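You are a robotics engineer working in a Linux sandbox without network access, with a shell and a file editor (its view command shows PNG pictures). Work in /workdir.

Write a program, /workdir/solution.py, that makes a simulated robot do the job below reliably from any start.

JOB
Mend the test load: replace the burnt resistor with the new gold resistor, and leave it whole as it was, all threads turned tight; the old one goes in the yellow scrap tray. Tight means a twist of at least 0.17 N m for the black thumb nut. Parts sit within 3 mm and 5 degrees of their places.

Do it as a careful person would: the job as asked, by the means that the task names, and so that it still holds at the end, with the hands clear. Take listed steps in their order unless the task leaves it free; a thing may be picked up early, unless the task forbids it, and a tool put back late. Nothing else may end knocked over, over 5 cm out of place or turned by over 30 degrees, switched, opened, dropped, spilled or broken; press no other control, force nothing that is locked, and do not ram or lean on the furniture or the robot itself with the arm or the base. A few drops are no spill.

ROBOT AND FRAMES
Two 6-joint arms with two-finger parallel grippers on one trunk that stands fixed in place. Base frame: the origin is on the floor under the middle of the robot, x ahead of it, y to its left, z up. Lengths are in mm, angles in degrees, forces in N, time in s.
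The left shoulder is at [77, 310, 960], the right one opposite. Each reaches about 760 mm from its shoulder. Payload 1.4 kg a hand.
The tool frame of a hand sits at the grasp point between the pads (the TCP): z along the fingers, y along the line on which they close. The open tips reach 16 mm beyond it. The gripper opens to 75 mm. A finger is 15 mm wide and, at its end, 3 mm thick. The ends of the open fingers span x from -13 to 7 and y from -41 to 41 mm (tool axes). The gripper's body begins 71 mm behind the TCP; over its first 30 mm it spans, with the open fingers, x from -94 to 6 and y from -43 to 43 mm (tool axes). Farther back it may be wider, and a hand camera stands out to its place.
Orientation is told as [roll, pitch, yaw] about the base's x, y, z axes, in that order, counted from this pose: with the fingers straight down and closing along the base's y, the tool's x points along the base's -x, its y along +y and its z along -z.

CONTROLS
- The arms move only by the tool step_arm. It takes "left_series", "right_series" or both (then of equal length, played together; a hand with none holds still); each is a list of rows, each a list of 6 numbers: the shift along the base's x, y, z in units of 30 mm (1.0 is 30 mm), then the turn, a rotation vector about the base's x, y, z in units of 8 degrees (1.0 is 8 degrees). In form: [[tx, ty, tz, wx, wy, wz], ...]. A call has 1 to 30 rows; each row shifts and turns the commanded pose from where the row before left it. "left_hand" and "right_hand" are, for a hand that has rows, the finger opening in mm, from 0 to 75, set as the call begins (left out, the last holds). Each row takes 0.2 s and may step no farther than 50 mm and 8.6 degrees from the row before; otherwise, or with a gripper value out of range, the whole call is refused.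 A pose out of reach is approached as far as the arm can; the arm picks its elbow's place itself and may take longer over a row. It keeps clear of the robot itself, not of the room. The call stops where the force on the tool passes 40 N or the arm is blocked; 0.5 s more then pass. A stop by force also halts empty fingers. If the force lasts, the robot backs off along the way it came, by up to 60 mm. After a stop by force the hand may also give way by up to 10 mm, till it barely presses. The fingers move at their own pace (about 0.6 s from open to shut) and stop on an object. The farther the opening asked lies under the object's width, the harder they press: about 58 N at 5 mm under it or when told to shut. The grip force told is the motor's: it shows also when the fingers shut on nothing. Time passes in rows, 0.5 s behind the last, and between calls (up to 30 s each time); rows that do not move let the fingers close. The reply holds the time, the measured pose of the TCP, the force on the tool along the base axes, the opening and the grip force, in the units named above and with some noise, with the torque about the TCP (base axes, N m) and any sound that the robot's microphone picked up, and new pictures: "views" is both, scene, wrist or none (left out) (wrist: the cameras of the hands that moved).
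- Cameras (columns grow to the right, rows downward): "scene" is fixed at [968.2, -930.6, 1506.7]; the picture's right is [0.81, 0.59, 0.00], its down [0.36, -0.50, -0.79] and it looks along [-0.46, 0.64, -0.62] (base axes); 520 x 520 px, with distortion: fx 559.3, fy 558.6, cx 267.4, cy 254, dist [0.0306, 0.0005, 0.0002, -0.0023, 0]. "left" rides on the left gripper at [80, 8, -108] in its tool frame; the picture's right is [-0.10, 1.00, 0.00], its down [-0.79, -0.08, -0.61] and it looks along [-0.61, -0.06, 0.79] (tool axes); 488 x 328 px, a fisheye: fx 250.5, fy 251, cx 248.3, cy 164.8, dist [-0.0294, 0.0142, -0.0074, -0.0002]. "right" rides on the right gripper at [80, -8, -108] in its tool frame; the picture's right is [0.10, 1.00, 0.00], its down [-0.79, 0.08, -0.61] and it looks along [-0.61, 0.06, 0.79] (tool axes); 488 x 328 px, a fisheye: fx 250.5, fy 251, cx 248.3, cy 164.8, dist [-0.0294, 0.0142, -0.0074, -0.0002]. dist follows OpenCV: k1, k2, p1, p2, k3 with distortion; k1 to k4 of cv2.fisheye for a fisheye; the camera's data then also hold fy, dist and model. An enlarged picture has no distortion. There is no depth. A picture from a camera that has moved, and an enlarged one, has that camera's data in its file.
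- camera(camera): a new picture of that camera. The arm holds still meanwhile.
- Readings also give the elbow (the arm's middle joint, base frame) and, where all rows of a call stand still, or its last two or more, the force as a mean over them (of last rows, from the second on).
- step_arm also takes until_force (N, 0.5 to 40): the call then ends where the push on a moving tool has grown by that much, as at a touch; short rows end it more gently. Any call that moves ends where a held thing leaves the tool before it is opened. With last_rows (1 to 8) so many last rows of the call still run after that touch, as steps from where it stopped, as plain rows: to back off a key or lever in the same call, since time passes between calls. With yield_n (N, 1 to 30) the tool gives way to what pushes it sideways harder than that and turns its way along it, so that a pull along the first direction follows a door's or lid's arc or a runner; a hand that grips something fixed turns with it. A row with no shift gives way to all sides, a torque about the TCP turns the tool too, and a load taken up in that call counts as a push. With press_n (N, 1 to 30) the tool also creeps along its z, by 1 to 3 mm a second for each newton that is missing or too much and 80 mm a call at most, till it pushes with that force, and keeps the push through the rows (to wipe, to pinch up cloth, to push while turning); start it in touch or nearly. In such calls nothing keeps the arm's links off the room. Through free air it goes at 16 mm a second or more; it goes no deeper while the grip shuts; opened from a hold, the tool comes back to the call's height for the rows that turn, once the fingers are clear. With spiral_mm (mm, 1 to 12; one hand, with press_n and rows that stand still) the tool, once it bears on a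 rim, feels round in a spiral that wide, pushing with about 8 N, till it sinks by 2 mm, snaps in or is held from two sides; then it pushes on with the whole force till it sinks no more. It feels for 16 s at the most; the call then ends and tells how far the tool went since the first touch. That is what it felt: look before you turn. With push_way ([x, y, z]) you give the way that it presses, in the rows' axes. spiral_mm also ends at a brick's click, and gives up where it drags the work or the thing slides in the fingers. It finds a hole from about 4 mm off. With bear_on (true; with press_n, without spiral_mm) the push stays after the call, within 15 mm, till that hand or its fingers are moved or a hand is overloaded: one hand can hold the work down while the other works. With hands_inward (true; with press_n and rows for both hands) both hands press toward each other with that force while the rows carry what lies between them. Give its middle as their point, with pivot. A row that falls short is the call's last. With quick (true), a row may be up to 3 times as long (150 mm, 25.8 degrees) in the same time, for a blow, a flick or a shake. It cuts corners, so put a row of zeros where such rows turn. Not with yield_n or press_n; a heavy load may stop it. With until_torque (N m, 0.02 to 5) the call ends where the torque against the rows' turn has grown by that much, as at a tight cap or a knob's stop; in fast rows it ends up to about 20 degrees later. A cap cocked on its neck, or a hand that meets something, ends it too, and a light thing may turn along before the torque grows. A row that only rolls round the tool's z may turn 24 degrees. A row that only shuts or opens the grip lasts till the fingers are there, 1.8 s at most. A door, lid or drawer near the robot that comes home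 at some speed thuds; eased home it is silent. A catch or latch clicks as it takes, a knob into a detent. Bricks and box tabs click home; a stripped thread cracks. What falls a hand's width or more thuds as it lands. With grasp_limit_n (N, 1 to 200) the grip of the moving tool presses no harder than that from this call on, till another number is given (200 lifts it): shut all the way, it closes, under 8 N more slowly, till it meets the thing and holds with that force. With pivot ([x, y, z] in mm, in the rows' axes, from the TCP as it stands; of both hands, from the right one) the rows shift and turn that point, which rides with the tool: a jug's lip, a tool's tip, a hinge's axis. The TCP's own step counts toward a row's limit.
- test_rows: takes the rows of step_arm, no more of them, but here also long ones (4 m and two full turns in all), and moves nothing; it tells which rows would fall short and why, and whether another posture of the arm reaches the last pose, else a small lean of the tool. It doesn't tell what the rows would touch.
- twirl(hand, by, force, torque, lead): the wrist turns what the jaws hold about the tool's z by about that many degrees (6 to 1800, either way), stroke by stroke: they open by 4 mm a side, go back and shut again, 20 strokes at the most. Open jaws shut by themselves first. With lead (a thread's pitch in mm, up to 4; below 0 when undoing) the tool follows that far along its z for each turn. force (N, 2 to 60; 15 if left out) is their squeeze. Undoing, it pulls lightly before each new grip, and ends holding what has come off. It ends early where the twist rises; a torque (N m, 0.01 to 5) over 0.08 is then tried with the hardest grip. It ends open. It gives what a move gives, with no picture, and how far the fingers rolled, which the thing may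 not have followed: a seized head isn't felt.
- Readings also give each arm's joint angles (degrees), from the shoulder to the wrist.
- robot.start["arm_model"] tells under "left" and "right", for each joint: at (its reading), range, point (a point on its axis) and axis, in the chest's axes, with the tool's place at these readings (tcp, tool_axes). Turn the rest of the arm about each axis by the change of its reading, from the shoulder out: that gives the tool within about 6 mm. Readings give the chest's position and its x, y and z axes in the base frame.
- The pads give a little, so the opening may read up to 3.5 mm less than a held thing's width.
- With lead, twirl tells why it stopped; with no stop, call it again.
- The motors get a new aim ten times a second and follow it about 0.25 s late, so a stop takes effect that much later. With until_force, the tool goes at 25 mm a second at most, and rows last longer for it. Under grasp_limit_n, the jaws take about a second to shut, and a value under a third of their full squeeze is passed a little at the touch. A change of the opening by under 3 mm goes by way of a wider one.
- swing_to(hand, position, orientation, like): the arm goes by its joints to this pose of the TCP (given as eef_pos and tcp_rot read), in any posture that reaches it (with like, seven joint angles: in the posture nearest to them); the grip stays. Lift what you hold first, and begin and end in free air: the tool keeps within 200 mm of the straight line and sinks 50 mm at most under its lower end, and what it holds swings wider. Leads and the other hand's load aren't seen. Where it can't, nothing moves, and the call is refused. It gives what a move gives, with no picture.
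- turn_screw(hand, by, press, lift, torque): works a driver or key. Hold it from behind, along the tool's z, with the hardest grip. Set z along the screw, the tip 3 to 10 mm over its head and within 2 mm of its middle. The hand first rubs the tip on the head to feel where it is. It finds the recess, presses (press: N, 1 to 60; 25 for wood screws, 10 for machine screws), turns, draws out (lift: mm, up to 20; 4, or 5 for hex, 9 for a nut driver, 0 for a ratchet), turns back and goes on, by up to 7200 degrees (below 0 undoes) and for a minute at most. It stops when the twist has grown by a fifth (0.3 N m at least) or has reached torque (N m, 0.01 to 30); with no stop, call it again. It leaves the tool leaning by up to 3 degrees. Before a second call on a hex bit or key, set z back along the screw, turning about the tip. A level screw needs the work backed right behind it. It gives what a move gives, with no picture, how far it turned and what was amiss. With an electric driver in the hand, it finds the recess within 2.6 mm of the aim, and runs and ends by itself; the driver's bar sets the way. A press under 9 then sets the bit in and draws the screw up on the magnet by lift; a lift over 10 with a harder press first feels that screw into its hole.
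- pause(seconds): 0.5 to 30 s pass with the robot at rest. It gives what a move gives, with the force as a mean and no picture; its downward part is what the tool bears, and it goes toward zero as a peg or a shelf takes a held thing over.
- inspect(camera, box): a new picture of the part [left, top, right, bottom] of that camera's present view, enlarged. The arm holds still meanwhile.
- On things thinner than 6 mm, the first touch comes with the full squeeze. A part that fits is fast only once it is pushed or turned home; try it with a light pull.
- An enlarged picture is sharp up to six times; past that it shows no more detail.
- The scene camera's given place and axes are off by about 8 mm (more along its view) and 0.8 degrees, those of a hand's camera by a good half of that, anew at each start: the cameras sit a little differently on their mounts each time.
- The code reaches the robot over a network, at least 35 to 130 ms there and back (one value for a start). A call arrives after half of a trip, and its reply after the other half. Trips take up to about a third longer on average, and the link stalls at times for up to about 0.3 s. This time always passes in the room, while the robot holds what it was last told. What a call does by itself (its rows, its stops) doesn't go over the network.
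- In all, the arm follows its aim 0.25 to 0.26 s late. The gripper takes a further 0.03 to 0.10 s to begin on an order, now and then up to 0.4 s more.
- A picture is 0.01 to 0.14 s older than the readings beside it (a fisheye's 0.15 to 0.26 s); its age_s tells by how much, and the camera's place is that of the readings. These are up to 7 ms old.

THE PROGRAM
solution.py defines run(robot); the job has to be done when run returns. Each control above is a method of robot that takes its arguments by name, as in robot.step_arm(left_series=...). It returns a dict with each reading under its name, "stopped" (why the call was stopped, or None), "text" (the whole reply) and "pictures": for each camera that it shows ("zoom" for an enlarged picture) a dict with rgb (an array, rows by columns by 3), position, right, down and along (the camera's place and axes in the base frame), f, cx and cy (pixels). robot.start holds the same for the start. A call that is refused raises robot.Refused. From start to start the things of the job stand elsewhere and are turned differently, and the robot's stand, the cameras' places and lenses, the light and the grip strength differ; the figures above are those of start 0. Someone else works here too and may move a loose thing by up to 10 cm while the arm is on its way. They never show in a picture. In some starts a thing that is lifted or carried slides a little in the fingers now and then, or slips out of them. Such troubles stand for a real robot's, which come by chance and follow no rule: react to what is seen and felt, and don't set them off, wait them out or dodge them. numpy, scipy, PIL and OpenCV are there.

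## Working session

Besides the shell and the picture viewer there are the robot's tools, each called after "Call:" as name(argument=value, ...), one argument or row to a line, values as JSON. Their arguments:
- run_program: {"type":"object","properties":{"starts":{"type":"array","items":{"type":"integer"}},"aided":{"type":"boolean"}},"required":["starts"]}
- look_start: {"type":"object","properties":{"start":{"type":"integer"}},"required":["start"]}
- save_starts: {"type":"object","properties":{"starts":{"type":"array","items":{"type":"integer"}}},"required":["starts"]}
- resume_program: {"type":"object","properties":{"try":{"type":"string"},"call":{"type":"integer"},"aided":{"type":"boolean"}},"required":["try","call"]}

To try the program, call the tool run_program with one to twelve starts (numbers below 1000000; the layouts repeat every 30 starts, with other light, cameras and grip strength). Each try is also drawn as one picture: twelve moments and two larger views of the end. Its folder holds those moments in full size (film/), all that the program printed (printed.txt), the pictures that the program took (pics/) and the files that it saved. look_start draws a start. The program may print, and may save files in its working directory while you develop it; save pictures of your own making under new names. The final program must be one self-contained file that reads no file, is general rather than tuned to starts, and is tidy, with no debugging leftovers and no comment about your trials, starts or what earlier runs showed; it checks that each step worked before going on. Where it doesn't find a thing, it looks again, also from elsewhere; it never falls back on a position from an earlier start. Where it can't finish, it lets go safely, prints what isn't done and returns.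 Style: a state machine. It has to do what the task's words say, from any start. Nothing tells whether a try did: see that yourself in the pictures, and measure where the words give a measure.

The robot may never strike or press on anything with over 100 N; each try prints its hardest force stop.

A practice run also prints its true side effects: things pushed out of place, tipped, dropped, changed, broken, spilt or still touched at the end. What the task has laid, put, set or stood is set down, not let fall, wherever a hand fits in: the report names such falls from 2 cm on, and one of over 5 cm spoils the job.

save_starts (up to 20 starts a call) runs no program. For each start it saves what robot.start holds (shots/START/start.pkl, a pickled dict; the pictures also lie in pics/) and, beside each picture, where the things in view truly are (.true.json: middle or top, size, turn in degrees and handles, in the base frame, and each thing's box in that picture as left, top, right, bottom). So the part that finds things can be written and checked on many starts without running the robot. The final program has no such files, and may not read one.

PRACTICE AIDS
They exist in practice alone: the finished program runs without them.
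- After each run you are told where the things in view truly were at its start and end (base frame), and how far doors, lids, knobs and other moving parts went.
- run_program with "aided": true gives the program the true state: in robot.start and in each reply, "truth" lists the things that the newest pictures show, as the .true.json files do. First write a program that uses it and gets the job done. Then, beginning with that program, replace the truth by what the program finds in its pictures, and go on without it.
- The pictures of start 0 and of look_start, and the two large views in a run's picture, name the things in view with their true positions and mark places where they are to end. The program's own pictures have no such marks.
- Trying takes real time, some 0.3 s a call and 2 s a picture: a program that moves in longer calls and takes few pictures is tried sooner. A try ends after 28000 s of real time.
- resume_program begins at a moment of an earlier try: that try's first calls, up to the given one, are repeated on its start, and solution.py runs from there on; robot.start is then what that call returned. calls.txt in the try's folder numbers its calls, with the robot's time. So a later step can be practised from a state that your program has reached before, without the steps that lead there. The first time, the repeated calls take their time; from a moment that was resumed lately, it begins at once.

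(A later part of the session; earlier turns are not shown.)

Call:
run_program(
  starts=[144,145,146,147,148,149,150,151,152,153,154,155],
)

```text
start 144: the program ran to its end; ended at 1219 s after 733 calls; force stops 0; side effects: none; picture: runs/027_start144/film.png
truly, at the start (base frame, mm): black heat sink middle [460.0, 0.0, 844.0], turned -90.0 degrees; red vented cover middle [460.0, 0.0, 864.0], turned -90.0 degrees; gold resistor middle [460.0, 42.0, 826.0], turned -90.0 degrees; gold resistor middle [480.0, 297.0, 810.0], turned -91.0 degrees; black thumb nut middle [460.0, 72.0, 863.0], turned -90.0 degrees; black thumb nut middle [460.0, -72.0, 863.0], turned -90.0 degrees; burnt resistor middle [460.0, 0.0, 826.0], turned -90.0 degrees; scrap tray top [460.0, -175.0, 812.0], turned -90.0 degrees; yellow scrap tray middle [460.0, -175.0, 821.0], turned -90.0 degrees; test load case middle [460.0, 0.0, 835.0], turned -90.0 degrees; teal kit board middle [450.0, 0.0, 806.0], turned -90.0 degrees; coin cell marked B middle [603.0, 264.0, 802.0], turned 30.0 degrees; coin cell marked A middle [615.0, 300.0, 802.0], turned 30.0 degrees; coin cell marked C middle [615.0, 228.0, 802.0], turned 30.0 degrees; coin cell tester middle [640.0, 420.0, 811.0], turned -90.0 degrees; test load leaflet middle [450.0, -514.0, 933.0], turned -89.0 degrees
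truly, at the end (base frame, mm): black heat sink middle [461.0, 0.0, 844.0], turned -90.0 degrees; red vented cover middle [461.0, 0.0, 864.0], turned -90.0 degrees; gold resistor middle [460.0, 42.0, 826.0], turned -90.0 degrees; gold resistor middle [460.0, 0.0, 826.0], turned -90.0 degrees; gold resistor middle [460.0, -42.0, 826.0], turned -90.0 degrees; black thumb nut middle [461.0, 72.0, 863.0], turned -17.0 degrees; black thumb nut middle [460.0, -72.0, 863.0], turned 14.0 degrees; burnt resistor middle [460.0, -183.0, 822.0], turned -135.0 degrees; scrap tray top [460.0, -175.0, 812.0], turned -90.0 degrees; test load case middle [460.0, 0.0, 835.0], turned -90.0 degrees; teal kit board middle [450.0, 0.0, 806.0], turned -90.0 degrees; yellow scrap tray middle [460.0, -175.0, 821.0], turned -90.0 degrees; coin cell marked C middle [615.0, 228.0, 802.0], turned 30.0 degrees; test load leaflet middle [450.0, -514.0, 933.0], turned -89.0 degrees; coin cell marked B middle [603.0, 264.0, 802.0], turned 30.0 degrees; coin cell marked A middle [615.0, 300.0, 802.0], turned 30.0 degrees
truly, parts that move: tester contact arm turns from -40 (shut) to 0 (open) degrees: -40 at the start, -40 to -40 on the way, -40 at the end; BTN0 button slides from 0 (shut) to 1 (open) mm: -0 at the start, -0 to -0 on the way, -0 at the end; development board RESET button slides from 0 (shut) to 1 (open) mm: -0 at the start, -0 to -0 on the way, -0 at the end; coin cell clip spring slides from 0 (shut) to 1 (open) mm: -0 at the start, -0 to -0 on the way, -0 at the end; BTN1 button slides from 0 (shut) to 1 (open) mm: -0 at the start, -0 to -0 on the way, -0 at the end; power source slide switch slides from 0 (shut) to 3 (open) mm: 0 at the start, 0 to 0 on the way, 0 at the end
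The test load is mended.

start 145: the program ran to its end; ended at 773 s after 406 calls; force stops 0; side effects: none; picture: runs/027_start145/film.png
truly, at the start (base frame, mm): black heat sink middle [510.0, 100.0, 844.0], turned -90.0 degrees; red vented cover middle [510.0, 100.0, 864.0], turned -90.0 degrees; gold resistor middle [510.0, 142.0, 826.0], turned -90.0 degrees; gold resistor middle [410.0, 36.0, 817.0], turned 72.0 degrees; gold resistor middle [510.0, 58.0, 826.0], turned -90.0 degrees; black thumb nut middle [510.0, 172.0, 863.0], turned -90.0 degrees; black thumb nut middle [510.0, 28.0, 863.0], turned -90.0 degrees; burnt resistor middle [510.0, 100.0, 826.0], turned -90.0 degrees; scrap tray top [510.0, -75.0, 812.0], turned -90.0 degrees; test load leaflet middle [480.0, -449.0, 933.0], turned -91.0 degrees; yellow scrap tray middle [510.0, -75.0, 821.0], turned -90.0 degrees; test load case middle [510.0, 100.0, 835.0], turned -90.0 degrees; teal kit board middle [500.0, 100.0, 806.0], turned -90.0 degrees; flux pen middle [626.0, -285.0, 806.0], turned -88.0 degrees; blue heat mat middle [700.0, -285.0, 801.0], turned -90.0 degrees; blue repair board middle [705.0, -285.0, 804.0], turned -90.0 degrees
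truly, at the end (base frame, mm): black heat sink middle [509.0, 100.0, 844.0], turned -90.0 degrees; red vented cover middle [510.0, 99.0, 864.0], turned -90.0 degrees; gold resistor middle [509.0, 142.0, 826.0], turned -90.0 degrees; gold resistor middle [409.0, 36.0, 817.0], turned 71.0 degrees; gold resistor middle [509.0, 58.0, 826.0], turned -90.0 degrees; black thumb nut middle [510.0, 230.0, 815.0], turned 36.0 degrees; black thumb nut middle [534.0, -11.0, 820.0], turned -91.0 degrees; burnt resistor middle [509.0, 100.0, 826.0], turned -90.0 degrees; scrap tray top [510.0, -76.0, 812.0], turned -90.0 degrees; test load leaflet middle [480.0, -449.0, 933.0], turned -91.0 degrees; coin cell marked A middle [665.0, 400.0, 802.0], turned 30.0 degrees; tester contact arm middle [699.0, 544.0, 834.0], turned to -40.0 degrees (shut -40.0, open 0.0); coin cell marked B middle [653.0, 364.0, 802.0], turned 30.0 degrees; coin cell tester middle [690.0, 520.0, 811.0], turned -90.0 degrees; coin cell marked C middle [665.0, 328.0, 802.0], turned 30.0 degrees; yellow scrap tray middle [510.0, -76.0, 821.0], turned -90.0 degrees
truly, parts that move: tester contact arm turns from -40 (shut) to 0 (open) degrees: -40 at the start, -40 to -40 on the way, -40 at the end
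Could not take off the right thumb nut: the fingers lost the nut
Could not take off the right thumb nut: there is no way to take hold of the right thumb nut
Could not take off the right thumb nut: there is no way to take hold of the right thumb nut
Could not take off the right thumb nut: there is no way to take hold of the right thumb nut
Could not take off the right thumb nut: there is no way to take hold of the right thumb nut
Could not take off the right thumb nut: there is no way to take hold of the right thumb nut
Could not take off the right thumb nut: there is no way to take hold of the right thumb nut
Could not take off the right thumb nut: the right thumb nut is not to be found
Not done: take off the right thumb nut; take off the cover; find the burnt resistor; take out the heat sink; read the labels; put the burnt resistor in the scrap tray; fit the new resistor; fit the heat sink; fit the cover; fit the left thumb nut; fit the right thumb nut; take the hand clear

start 146: the program ran to its end; ended at 1156 s after 685 calls; force stops 0; side effects: none; picture: runs/027_start146/film.png
truly, at the start (base frame, mm): black heat sink middle [410.0, 100.0, 844.0], turned -90.0 degrees; red vented cover middle [410.0, 100.0, 864.0], turned -90.0 degrees; gold resistor middle [410.0, 142.0, 826.0], turned -90.0 degrees; gold resistor middle [392.0, 315.0, 818.0], turned -113.0 degrees; black thumb nut middle [410.0, 172.0, 863.0], turned -90.0 degrees; black thumb nut middle [410.0, 28.0, 863.0], turned -90.0 degrees; burnt resistor middle [410.0, 100.0, 826.0], turned -90.0 degrees; scrap tray top [410.0, -75.0, 812.0], turned -90.0 degrees; flux pen middle [526.0, -285.0, 806.0], turned -88.0 degrees; yellow scrap tray middle [410.0, -75.0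, 821.0], turned -90.0 degrees; flux brush middle [581.0, -153.0, 806.0], turned -10.0 degrees; blue heat mat middle [600.0, -285.0, 801.0], turned -90.0 degrees; blue repair board middle [605.0, -285.0, 804.0], turned -90.0 degrees; test load case middle [410.0, 100.0, 835.0], turned -90.0 degrees; teal kit board middle [400.0, 100.0, 806.0], turned -90.0 degrees; test load leaflet middle [385.0, -483.0, 933.0], turned -89.0 degrees
truly, at the end (base frame, mm): black heat sink middle [411.0, 100.0, 847.0], turned -90.0 degrees; red vented cover middle [411.0, 100.0, 867.0], turned -89.0 degrees; gold resistor middle [411.0, 142.0, 828.0], turned -90.0 degrees; gold resistor middle [411.0, 100.0, 829.0], turned -90.0 degrees; gold resistor middle [411.0, 58.0, 830.0], turned -90.0 degrees; black thumb nut middle [410.0, 173.0, 863.0], turned 78.0 degrees; black thumb nut middle [411.0, 29.0, 867.0], turned 127.0 degrees; burnt resistor middle [411.0, -79.0, 822.0], turned -136.0 degrees; scrap tray top [410.0, -75.0, 812.0], turned -90.0 degrees; test load case middle [411.0, 100.0, 838.0], turned -90.0 degrees; teal kit board middle [400.0, 100.0, 806.0], turned -90.0 degrees; yellow scrap tray middle [410.0, -75.0, 821.0], turned -90.0 degrees; test load leaflet middle [346.0, -475.0, 933.0], turned -79.0 degrees; coin cell marked C middle [565.0, 328.0, 802.0], turned 30.0 degrees; coin cell marked B middle [553.0, 364.0, 802.0], turned 30.0 degrees; coin cell marked A middle [565.0, 400.0, 802.0], turned 30.0 degrees
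truly, parts that move: tester contact arm turns from -40 (shut) to 0 (open) degrees: -40 at the start, -40 to -40 on the way, -40 at the end
The test load is mended.

start 147: the program ran to its end; ended at 1280 s after 760 calls; force stops 0; side effects: none; picture: runs/027_start147/film.png
truly, at the start (base frame, mm): black heat sink middle [460.0, 100.0, 844.0], turned -90.0 degrees; red vented cover middle [460.0, 100.0, 864.0], turned -90.0 degrees; gold resistor middle [460.0, 142.0, 826.0], turned -90.0 degrees; gold resistor middle [427.0, 232.0, 818.0], turned 77.0 degrees; gold resistor middle [460.0, 58.0, 826.0], turned -90.0 degrees; black thumb nut middle [460.0, 172.0, 863.0], turned -90.0 degrees; black thumb nut middle [460.0, 28.0, 863.0], turned -90.0 degrees; burnt resistor middle [460.0, 100.0, 826.0], turned -90.0 degrees; scrap tray top [460.0, -75.0, 812.0], turned -90.0 degrees; test load leaflet middle [425.0, -420.0, 933.0], turned -90.0 degrees; yellow scrap tray middle [460.0, -75.0, 821.0], turned -90.0 degrees; test load case middle [460.0, 100.0, 835.0], turned -90.0 degrees; teal kit board middle [450.0, 100.0, 806.0], turned -90.0 degrees; flux pen middle [576.0, -285.0, 806.0], turned -88.0 degrees; flux brush middle [631.0, -153.0, 806.0], turned -10.0 degrees; blue heat mat middle [650.0, -285.0, 801.0], turned -90.0 degrees
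truly, at the end (base frame, mm): black heat sink middle [461.0, 101.0, 844.0], turned -90.0 degrees; red vented cover middle [461.0, 99.0, 864.0], turned -90.0 degrees; gold resistor middle [460.0, 142.0, 826.0], turned -90.0 degrees; gold resistor middle [460.0, 100.0, 826.0], turned -90.0 degrees; gold resistor middle [460.0, 58.0, 826.0], turned -90.0 degrees; black thumb nut middle [460.0, 172.0, 863.0], turned 129.0 degrees; black thumb nut middle [460.0, 28.0, 863.0], turned -73.0 degrees; burnt resistor middle [464.0, -80.0, 822.0], turned -135.0 degrees; scrap tray top [460.0, -75.0, 812.0], turned -90.0 degrees; test load case middle [460.0, 100.0, 835.0], turned -90.0 degrees; teal kit board middle [450.0, 100.0, 806.0], turned -90.0 degrees; yellow scrap tray middle [460.0, -75.0, 821.0], turned -90.0 degrees; test load leaflet middle [425.0, -420.0, 933.0], turned -90.0 degrees; coin cell marked C middle [615.0, 328.0, 802.0], turned 30.0 degrees; coin cell marked B middle [603.0, 364.0, 802.0], turned 30.0 degrees; coin cell marked A middle [615.0, 400.0, 802.0], turned 30.0 degrees
truly, parts that move: BTN0 button slides from 0 (shut) to 1 (open) mm: -0 at the start, -0 to -0 on the way, -0 at the end; power source slide switch slides from 0 (shut) to 3 (open) mm: 0 at the start, 0 to 0 on the way, 0 at the end; tester contact arm turns from -40 (shut) to 0 (open) degrees: -40 at the start, -40 to -40 on the way, -40 at the end
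Could not fit the left thumb nut: the left thumb nut does not show where it should be
The test load is mended.

start 148: the program ran to its end; ended at 1234 s after 760 calls; force stops 0; side effects: none; picture: runs/027_start148/film.png
truly, at the start (base frame, mm): black heat sink middle [460.0, 50.0, 844.0], turned -90.0 degrees; red vented cover middle [460.0, 50.0, 864.0], turned -90.0 degrees; gold resistor middle [460.0, 92.0, 826.0], turned -90.0 degrees; gold resistor middle [373.0, -40.0, 818.0], turned 178.0 degrees; gold resistor middle [460.0, 8.0, 826.0], turned -90.0 degrees; black thumb nut middle [460.0, 122.0, 863.0], turned -90.0 degrees; black thumb nut middle [460.0, -22.0, 863.0], turned -90.0 degrees; burnt resistor middle [460.0, 50.0, 826.0], turned -90.0 degrees; scrap tray top [460.0, -125.0, 812.0], turned -90.0 degrees; yellow scrap tray middle [460.0, -125.0, 821.0], turned -90.0 degrees; test load case middle [460.0, 50.0, 835.0], turned -90.0 degrees; teal kit board middle [450.0, 50.0, 806.0], turned -90.0 degrees; test load leaflet middle [429.0, -474.0, 933.0], turned -91.0 degrees; flux pen middle [576.0, -335.0, 806.0], turned -88.0 degrees; flux brush middle [631.0, -203.0, 806.0], turned -10.0 degrees; coin cell marked A middle [615.0, 350.0, 802.0], turned 30.0 degrees
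truly, at the end (base frame, mm): black heat sink middle [460.0, 50.0, 844.0], turned -90.0 degrees; red vented cover middle [461.0, 49.0, 864.0], turned -90.0 degrees; gold resistor middle [460.0, 92.0, 826.0], turned -90.0 degrees; gold resistor middle [460.0, 50.0, 826.0], turned -90.0 degrees; gold resistor middle [460.0, 8.0, 826.0], turned -90.0 degrees; black thumb nut middle [461.0, 122.0, 863.0], turned 56.0 degrees; black thumb nut middle [460.0, -22.0, 863.0], turned -17.0 degrees; burnt resistor middle [460.0, -133.0, 822.0], turned -134.0 degrees; scrap tray top [460.0, -125.0, 812.0], turned -90.0 degrees; test load case middle [460.0, 50.0, 835.0], turned -90.0 degrees; teal kit board middle [450.0, 50.0, 806.0], turned -90.0 degrees; yellow scrap tray middle [460.0, -125.0, 821.0], turned -90.0 degrees; test load leaflet middle [429.0, -474.0, 933.0], turned -91.0 degrees; coin cell marked C middle [615.0, 278.0, 802.0], turned 30.0 degrees; coin cell marked B middle [603.0, 314.0, 802.0], turned 30.0 degrees; coin cell marked A middle [615.0, 350.0, 802.0], turned 30.0 degrees
truly, parts that move: tester contact arm turns from -40 (shut) to 0 (open) degrees: -40 at the start, -40 to -40 on the way, -40 at the end; power source slide switch slides from 0 (shut) to 3 (open) mm: 0 at the start, 0 to 0 on the way, 0 at the end
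Could not fit the cover: the cover does not show where it should be
The test load is mended.

start 149: the program ran to its end; ended at 1235 s after 755 calls; force stops 0; side effects: none; picture: runs/027_start149/film.png
truly, at the start (base frame, mm): black heat sink middle [360.0, 150.0, 844.0], turned -90.0 degrees; red vented cover middle [360.0, 150.0, 864.0], turned -90.0 degrees; gold resistor middle [360.0, 192.0, 826.0], turned -90.0 degrees; gold resistor middle [312.0, 284.0, 818.0], turned 74.0 degrees; gold resistor middle [360.0, 108.0, 826.0], turned -90.0 degrees; black thumb nut middle [360.0, 222.0, 863.0], turned -90.0 degrees; black thumb nut middle [360.0, 78.0, 863.0], turned -90.0 degrees; burnt resistor middle [360.0, 150.0, 826.0], turned -90.0 degrees; scrap tray top [360.0, -25.0, 812.0], turned -90.0 degrees; flux pen middle [476.0, -235.0, 806.0], turned -88.0 degrees; blue heat mat middle [550.0, -235.0, 801.0], turned -90.0 degrees; blue repair board middle [555.0, -235.0, 804.0], turned -90.0 degrees; soldering iron cord middle [608.0, -403.0, 807.0]; clogged fume filter middle [680.0, -222.0, 882.0], turned -90.0 degrees; flux brush middle [531.0, -103.0, 806.0], turned -10.0 degrees; test load leaflet middle [343.0, -432.0, 933.0], turned -89.0 degrees
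truly, at the end (base frame, mm): black heat sink middle [360.0, 150.0, 844.0], turned -90.0 degrees; red vented cover middle [361.0, 149.0, 864.0], turned -90.0 degrees; gold resistor middle [361.0, 192.0, 826.0], turned -90.0 degrees; gold resistor middle [360.0, 150.0, 826.0], turned -90.0 degrees; gold resistor middle [360.0, 108.0, 826.0], turned -90.0 degrees; black thumb nut middle [361.0, 222.0, 863.0], turned 55.0 degrees; black thumb nut middle [360.0, 78.0, 863.0], turned 36.0 degrees; burnt resistor middle [359.0, -28.0, 822.0], turned -135.0 degrees; scrap tray top [360.0, -25.0, 812.0], turned -90.0 degrees; flux pen middle [476.0, -235.0, 806.0], turned -88.0 degrees; blue heat mat middle [550.0, -235.0, 801.0], turned -90.0 degrees; blue repair board middle [555.0, -235.0, 804.0], turned -90.0 degrees; soldering iron cord middle [608.0, -403.0, 807.0]; clogged fume filter middle [680.0, -222.0, 882.0], turned -90.0 degrees; test load case middle [360.0, 150.0, 835.0], turned -90.0 degrees; teal kit board middle [350.0, 150.0, 806.0], turned -90.0 degrees
truly, parts that move: tester contact arm turns from -40 (shut) to 0 (open) degrees: -40 at the start, -40 to -40 on the way, -40 at the end; fume fan switch turns from -12 (shut) to 12 (open) degrees: -12 at the start, -12 to -12 on the way, -12 at the end
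The test load is mended.

start 150: the program ran to its end; ended at 1233 s after 757 calls; force stops 0; side effects: none; picture: runs/027_start150/film.png
truly, at the start (base frame, mm): black heat sink middle [460.0, 0.0, 844.0], turned -90.0 degrees; red vented cover middle [460.0, 0.0, 864.0], turned -90.0 degrees; gold resistor middle [545.0, 171.0, 816.0], turned -128.0 degrees; gold resistor middle [460.0, -42.0, 826.0], turned -90.0 degrees; black thumb nut middle [460.0, 72.0, 863.0], turned -90.0 degrees; black thumb nut middle [460.0, -72.0, 863.0], turned -90.0 degrees; burnt resistor middle [460.0, 0.0, 826.0], turned -90.0 degrees; scrap tray top [460.0, -175.0, 812.0], turned -90.0 degrees; yellow scrap tray middle [460.0, -175.0, 821.0], turned -90.0 degrees; test load case middle [460.0, 0.0, 835.0], turned -90.0 degrees; teal kit board middle [450.0, 0.0, 806.0], turned -90.0 degrees; tester contact arm middle [650.0, 444.0, 834.0], turned to -40.0 degrees (shut -40.0, open 0.0); coin cell tester middle [640.0, 420.0, 811.0], turned -90.0 degrees; coin cell marked A middle [615.0, 300.0, 802.0], turned 30.0 degrees; coin cell marked B middle [603.0, 264.0, 802.0], turned 30.0 degrees
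truly, at the end (base frame, mm): black heat sink middle [460.0, -1.0, 844.0], turned -90.0 degrees; red vented cover middle [460.0, -1.0, 864.0], turned -90.0 degrees; gold resistor middle [460.0, 41.0, 826.0], turned -90.0 degrees; gold resistor middle [460.0, -1.0, 826.0], turned -90.0 degrees; gold resistor middle [460.0, -43.0, 826.0], turned -90.0 degrees; black thumb nut middle [461.0, 71.0, 863.0], turned -92.0 degrees; black thumb nut middle [460.0, -73.0, 863.0], turned -62.0 degrees; burnt resistor middle [445.0, -182.0, 822.0], turned -135.0 degrees; scrap tray top [460.0, -176.0, 812.0], turned -90.0 degrees; test load case middle [460.0, -1.0, 835.0], turned -90.0 degrees; teal kit board middle [450.0, 0.0, 806.0], turned -90.0 degrees; yellow scrap tray middle [460.0, -176.0, 821.0], turned -90.0 degrees; coin cell marked C middle [615.0, 228.0, 802.0], turned 30.0 degrees; coin cell marked B middle [603.0, 264.0, 802.0], turned 30.0 degrees; coin cell marked A middle [615.0, 300.0, 802.0], turned 30.0 degrees; mini USB plug middle [746.0, 74.0, 811.0], turned -178.0 degrees
truly, parts that move: tester contact arm turns from -40 (shut) to 0 (open) degrees: -40 at the start, -40 to -40 on the way, -40 at the end; development board RESET button slides from 0 (shut) to 1 (open) mm: -0 at the start, -0 to -0 on the way, -0 at the end; BTN1 button slides from 0 (shut) to 1 (open) mm: -0 at the start, -0 to -0 on the way, -0 at the end; power source slide switch slides from 0 (shut) to 3 (open) mm: 0 at the start, 0 to 0 on the way, 0 at the end; BTN0 button slides from 0 (shut) to 1 (open) mm: -0 at the start, -0 to -0 on the way, -0 at the end
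The test load is mended.

start 151: the program ran to its end; ended at 1269 s after 792 calls; force stops 0; side effects: none; picture: runs/027_start151/film.png
truly, at the start (base frame, mm): black heat sink middle [410.0, -50.0, 844.0], turned -90.0 degrees; red vented cover middle [410.0, -50.0, 864.0], turned -90.0 degrees; gold resistor middle [410.0, -8.0, 826.0], turned -90.0 degrees; gold resistor middle [495.0, 137.0, 815.0], turned -34.0 degrees; gold resistor middle [410.0, -92.0, 826.0], turned -90.0 degrees; black thumb nut middle [410.0, 22.0, 863.0], turned -90.0 degrees; black thumb nut middle [410.0, -122.0, 863.0], turned -90.0 degrees; burnt resistor middle [410.0, -50.0, 826.0], turned -90.0 degrees; scrap tray top [410.0, -225.0, 812.0], turned -90.0 degrees; yellow scrap tray middle [410.0, -225.0, 821.0], turned -90.0 degrees; test load case middle [410.0, -50.0, 835.0], turned -90.0 degrees; teal kit board middle [400.0, -50.0, 806.0], turned -90.0 degrees; flux pen middle [526.0, -436.0, 806.0], turned -88.0 degrees; flux brush middle [581.0, -304.0, 806.0], turned -10.0 degrees; coin cell marked B middle [553.0, 214.0, 802.0], turned 30.0 degrees; coin cell marked A middle [565.0, 250.0, 802.0], turned 30.0 degrees
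truly, at the end (base frame, mm): black heat sink middle [410.0, -51.0, 844.0], turned -90.0 degrees; red vented cover middle [410.0, -52.0, 864.0], turned -90.0 degrees; gold resistor middle [410.0, -9.0, 826.0], turned -90.0 degrees; gold resistor middle [410.0, -51.0, 826.0], turned -90.0 degrees; gold resistor middle [409.0, -93.0, 826.0], turned -90.0 degrees; black thumb nut middle [410.0, 21.0, 863.0], turned 127.0 degrees; black thumb nut middle [409.0, -123.0, 863.0], turned 13.0 degrees; burnt resistor middle [408.0, -234.0, 822.0], turned -151.0 degrees; scrap tray top [410.0, -226.0, 812.0], turned -90.0 degrees; test load case middle [410.0, -51.0, 835.0], turned -90.0 degrees; teal kit board middle [400.0, -50.0, 806.0], turned -90.0 degrees; yellow scrap tray middle [410.0, -226.0, 821.0], turned -90.0 degrees; coin cell marked C middle [565.0, 178.0, 802.0], turned 30.0 degrees; coin cell marked B middle [553.0, 214.0, 802.0], turned 30.0 degrees; coin cell marked A middle [565.0, 250.0, 802.0], turned 30.0 degrees; mini USB plug middle [696.0, 24.0, 811.0], turned -178.0 degrees
truly, parts that move: tester contact arm turns from -40 (shut) to 0 (open) degrees: -40 at the start, -40 to -40 on the way, -40 at the end; power source slide switch slides from 0 (shut) to 3 (open) mm: 0 at the start, 0 to 0 on the way, 0 at the end; BTN0 button slides from 0 (shut) to 1 (open) mm: -0 at the start, -0 to -0 on the way, -0 at the end; BTN1 button slides from 0 (shut) to 1 (open) mm: -0 at the start, -0 to -0 on the way, -0 at the end; development board RESET button slides from 0 (shut) to 1 (open) mm: -0 at the start, -0 to -0 on the way, -0 at the end
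Could not fit the cover: the cover does not show where it should be
The test load is mended.

start 152: the program ran to its end; ended at 1310 s after 816 calls; force stops 0; side effects: none; picture: runs/027_start152/film.png
truly, at the start (base frame, mm): black heat sink middle [410.0, 0.0, 844.0], turned -90.0 degrees; red vented cover middle [410.0, 0.0, 864.0], turned -90.0 degrees; gold resistor middle [410.0, 42.0, 826.0], turned -90.0 degrees; gold resistor middle [365.0, 167.0, 818.0], turned 99.0 degrees; gold resistor middle [410.0, -42.0, 826.0], turned -90.0 degrees; black thumb nut middle [410.0, 72.0, 863.0], turned -90.0 degrees; black thumb nut middle [410.0, -72.0, 863.0], turned -90.0 degrees; burnt resistor middle [410.0, 0.0, 826.0], turned -90.0 degrees; scrap tray top [410.0, -175.0, 812.0], turned -90.0 degrees; yellow scrap tray middle [410.0, -175.0, 821.0], turned -90.0 degrees; test load case middle [410.0, 0.0, 835.0], turned -90.0 degrees; teal kit board middle [400.0, 0.0, 806.0], turned -90.0 degrees; flux brush middle [581.0, -254.0, 806.0], turned -10.0 degrees; flux pen middle [526.0, -386.0, 806.0], turned -88.0 degrees; coin cell marked C middle [565.0, 228.0, 802.0], turned 30.0 degrees; coin cell marked B middle [553.0, 264.0, 802.0], turned 30.0 degrees
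truly, at the end (base frame, mm): black heat sink middle [411.0, -2.0, 844.0], turned -90.0 degrees; red vented cover middle [411.0, -2.0, 864.0], turned -90.0 degrees; gold resistor middle [411.0, 41.0, 826.0], turned -90.0 degrees; gold resistor middle [411.0, -1.0, 826.0], turned -90.0 degrees; gold resistor middle [411.0, -43.0, 826.0], turned -90.0 degrees; black thumb nut middle [411.0, 71.0, 863.0], turned 65.0 degrees; black thumb nut middle [411.0, -73.0, 863.0], turned 23.0 degrees; burnt resistor middle [412.0, -181.0, 822.0], turned -150.0 degrees; scrap tray top [410.0, -176.0, 812.0], turned -90.0 degrees; test load case middle [411.0, -1.0, 835.0], turned -90.0 degrees; teal kit board middle [400.0, -1.0, 806.0], turned -90.0 degrees; yellow scrap tray middle [410.0, -176.0, 821.0], turned -90.0 degrees; coin cell marked C middle [565.0, 228.0, 802.0], turned 30.0 degrees; coin cell marked B middle [553.0, 264.0, 802.0], turned 30.0 degrees; test load leaflet middle [389.0, -589.0, 933.0], turned -88.0 degrees; coin cell marked A middle [565.0, 300.0, 802.0], turned 30.0 degrees
truly, parts that move: power source slide switch slides from 0 (shut) to 3 (open) mm: 0 at the start, 0 to 0 on the way, 0 at the end; BTN1 button slides from 0 (shut) to 1 (open) mm: -0 at the start, -0 to -0 on the way, -0 at the end; BTN0 button slides from 0 (shut) to 1 (open) mm: -0 at the start, -0 to -0 on the way, -0 at the end; tester contact arm turns from -40 (shut) to 0 (open) degrees: -40 at the start, -40 to -40 on the way, -40 at the end; development board RESET button slides from 0 (shut) to 1 (open) mm: -0 at the start, -0 to -0 on the way, -0 at the end
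Could not fit the heat sink: the heat sink does not come into line
The test load is mended.

start 153: the program ran to its end; ended at 1214 s after 739 calls; force stops 0; side effects: none; picture: runs/027_start153/film.png
truly, at the start (base frame, mm): black heat sink middle [410.0, 100.0, 844.0], turned -90.0 degrees; red vented cover middle [410.0, 100.0, 864.0], turned -90.0 degrees; gold resistor middle [323.0, 258.0, 818.0], turned 82.0 degrees; black thumb nut middle [410.0, 172.0, 863.0], turned -90.0 degrees; black thumb nut middle [410.0, 28.0, 863.0], turned -90.0 degrees; scrap tray top [410.0, -75.0, 812.0], turned -90.0 degrees; flux pen middle [526.0, -285.0, 806.0], turned -88.0 degrees; flux brush middle [581.0, -153.0, 806.0], turned -10.0 degrees; yellow scrap tray middle [410.0, -75.0, 821.0], turned -90.0 degrees; blue heat mat middle [600.0, -285.0, 801.0], turned -90.0 degrees; blue repair board middle [605.0, -285.0, 804.0], turned -90.0 degrees; alcohol dispenser middle [690.0, -135.0, 842.0], turned -90.0 degrees; clogged fume filter middle [730.0, -272.0, 882.0], turned -90.0 degrees; test load case middle [410.0, 100.0, 835.0], turned -90.0 degrees; teal kit board middle [400.0, 100.0, 806.0], turned -90.0 degrees; test load leaflet middle [397.0, -454.0, 933.0], turned -89.0 degrees
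truly, at the end (base frame, mm): black heat sink middle [409.0, 100.0, 844.0], turned -90.0 degrees; red vented cover middle [410.0, 100.0, 864.0], turned -90.0 degrees; gold resistor middle [410.0, 142.0, 826.0], turned -90.0 degrees; gold resistor middle [410.0, 100.0, 826.0], turned -90.0 degrees; gold resistor middle [410.0, 58.0, 826.0], turned -90.0 degrees; black thumb nut middle [410.0, 172.0, 863.0], turned 67.0 degrees; black thumb nut middle [410.0, 28.0, 863.0], turned -60.0 degrees; burnt resistor middle [413.0, -76.0, 822.0], turned -134.0 degrees; scrap tray top [410.0, -75.0, 812.0], turned -90.0 degrees; test load case middle [410.0, 100.0, 835.0], turned -90.0 degrees; teal kit board middle [400.0, 100.0, 806.0], turned -90.0 degrees; yellow scrap tray middle [410.0, -75.0, 821.0], turned -90.0 degrees; test load leaflet middle [394.0, -453.0, 933.0], turned -88.0 degrees; coin cell marked C middle [565.0, 328.0, 802.0], turned 30.0 degrees; coin cell marked B middle [553.0, 364.0, 802.0], turned 30.0 degrees; coin cell marked A middle [565.0, 400.0, 802.0], turned 30.0 degrees
truly, parts that move: tester contact arm turns from -40 (shut) to 0 (open) degrees: -40 at the start, -40 to -40 on the way, -40 at the end; HALT key slides from 0 (shut) to 2 (open) mm: -0 at the start, -0 to -0 on the way, -0 at the end; SAVE key slides from 0 (shut) to 2 (open) mm: -0 at the start, -0 to -0 on the way, -0 at the end; FLASH key slides from 0 (shut) to 2 (open) mm: -0 at the start, -0 to -0 on the way, -0 at the end; power source slide switch slides from 0 (shut) to 3 (open) mm: 0 at the start, 0 to 0 on the way, 0 at the end; BTN0 button slides from 0 (shut) to 1 (open) mm: -0 at the start, -0 to -0 on the way, -0 at the end
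The test load is mended.

start 154: the program ran to its end; ended at 1211 s after 782 calls; force stops 0; side effects: none; picture: runs/027_start154/film.png
truly, at the start (base frame, mm): black heat sink middle [510.0, 150.0, 844.0], turned -90.0 degrees; red vented cover middle [510.0, 150.0, 864.0], turned -90.0 degrees; gold resistor middle [510.0, 192.0, 826.0], turned -90.0 degrees; gold resistor middle [430.0, 177.0, 818.0], turned 30.0 degrees; gold resistor middle [510.0, 108.0, 826.0], turned -90.0 degrees; black thumb nut middle [510.0, 222.0, 863.0], turned -90.0 degrees; black thumb nut middle [510.0, 78.0, 863.0], turned -90.0 degrees; burnt resistor middle [510.0, 150.0, 826.0], turned -90.0 degrees; scrap tray top [510.0, -25.0, 812.0], turned -90.0 degrees; test load leaflet middle [488.0, -409.0, 933.0], turned -91.0 degrees; test load case middle [510.0, 150.0, 835.0], turned -90.0 degrees; teal kit board middle [500.0, 150.0, 806.0], turned -90.0 degrees; flux pen middle [626.0, -235.0, 806.0], turned -88.0 degrees; yellow scrap tray middle [510.0, -25.0, 821.0], turned -90.0 degrees; blue heat mat middle [700.0, -235.0, 801.0], turned -90.0 degrees; blue repair board middle [705.0, -235.0, 804.0], turned -90.0 degrees
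truly, at the end (base frame, mm): black heat sink middle [511.0, 151.0, 844.0], turned -90.0 degrees; red vented cover middle [511.0, 150.0, 864.0], turned -90.0 degrees; gold resistor middle [511.0, 192.0, 826.0], turned -90.0 degrees; gold resistor middle [510.0, 150.0, 826.0], turned -90.0 degrees; gold resistor middle [510.0, 108.0, 826.0], turned -90.0 degrees; black thumb nut middle [511.0, 222.0, 863.0], turned -65.0 degrees; black thumb nut middle [510.0, 78.0, 863.0], turned -25.0 degrees; burnt resistor middle [511.0, -30.0, 822.0], turned -120.0 degrees; scrap tray top [510.0, -25.0, 812.0], turned -90.0 degrees; test load case middle [510.0, 150.0, 835.0], turned -90.0 degrees; test load leaflet middle [488.0, -409.0, 933.0], turned -91.0 degrees; teal kit board middle [500.0, 150.0, 806.0], turned -90.0 degrees; yellow scrap tray middle [510.0, -25.0, 821.0], turned -90.0 degrees; flux pen middle [626.0, -235.0, 806.0], turned -88.0 degrees; coin cell marked C middle [665.0, 378.0, 802.0], turned 30.0 degrees; coin cell marked B middle [653.0, 414.0, 802.0], turned 30.0 degrees
truly, parts that move: tester contact arm turns from -40 (shut) to 0 (open) degrees: -40 at the start, -40 to -40 on the way, -40 at the end; BTN0 button slides from 0 (shut) to 1 (open) mm: -0 at the start, -0 to -0 on the way, -0 at the end
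Could not fit the heat sink: the heat sink does not come into line
The test load is mended.

start 155: the program ran to its end; ended at 1249 s after 801 calls; force stops 0; side effects: none; picture: runs/027_start155/film.png
truly, at the start (base frame, mm): black heat sink middle [510.0, 100.0, 844.0], turned -90.0 degrees; red vented cover middle [510.0, 100.0, 864.0], turned -90.0 degrees; gold resistor middle [510.0, 142.0, 826.0], turned -90.0 degrees; gold resistor middle [407.0, 98.0, 816.0], turned 136.0 degrees; gold resistor middle [510.0, 58.0, 826.0], turned -90.0 degrees; black thumb nut middle [510.0, 172.0, 863.0], turned -90.0 degrees; black thumb nut middle [510.0, 28.0, 863.0], turned -90.0 degrees; burnt resistor middle [510.0, 100.0, 826.0], turned -90.0 degrees; test load leaflet middle [493.0, -453.0, 933.0], turned -92.0 degrees; yellow scrap tray middle [510.0, -75.0, 821.0], turned -90.0 degrees; test load case middle [510.0, 100.0, 835.0], turned -90.0 degrees; teal kit board middle [500.0, 100.0, 806.0], turned -90.0 degrees; flux pen middle [626.0, -285.0, 806.0], turned -88.0 degrees; blue heat mat middle [700.0, -285.0, 801.0], turned -90.0 degrees
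truly, at the end (base frame, mm): black heat sink middle [510.0, 100.0, 844.0], turned -90.0 degrees; red vented cover middle [511.0, 99.0, 864.0], turned -90.0 degrees; gold resistor middle [510.0, 142.0, 826.0], turned -90.0 degrees; gold resistor middle [510.0, 100.0, 826.0], turned -91.0 degrees; gold resistor middle [510.0, 58.0, 826.0], turned -90.0 degrees; black thumb nut middle [511.0, 172.0, 863.0], turned -74.0 degrees; black thumb nut middle [510.0, 28.0, 863.0], turned 30.0 degrees; burnt resistor middle [509.0, -84.0, 822.0], turned -135.0 degrees; scrap tray top [510.0, -75.0, 812.0], turned -90.0 degrees; test load case middle [510.0, 100.0, 835.0], turned -90.0 degrees; teal kit board middle [500.0, 100.0, 806.0], turned -90.0 degrees; test load leaflet middle [493.0, -453.0, 933.0], turned -92.0 degrees; yellow scrap tray middle [510.0, -75.0, 821.0], turned -90.0 degrees; flux pen middle [626.0, -285.0, 806.0], turned -88.0 degrees; coin cell marked C middle [665.0, 328.0, 802.0], turned 30.0 degrees; coin cell marked B middle [653.0, 364.0, 802.0], turned 30.0 degrees
truly, parts that move: BTN0 button slides from 0 (shut) to 1 (open) mm: -0 at the start, -0 to -0 on the way, -0 at the end; power source slide switch slides from 0 (shut) to 3 (open) mm: 0 at the start, 0 to 0 on the way, 0 at the end; tester contact arm turns from -40 (shut) to 0 (open) degrees: -40 at the start, -40 to -40 on the way, -40 at the end
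Could not fit the heat sink: the heat sink does not come into line
The test load is mended.
```

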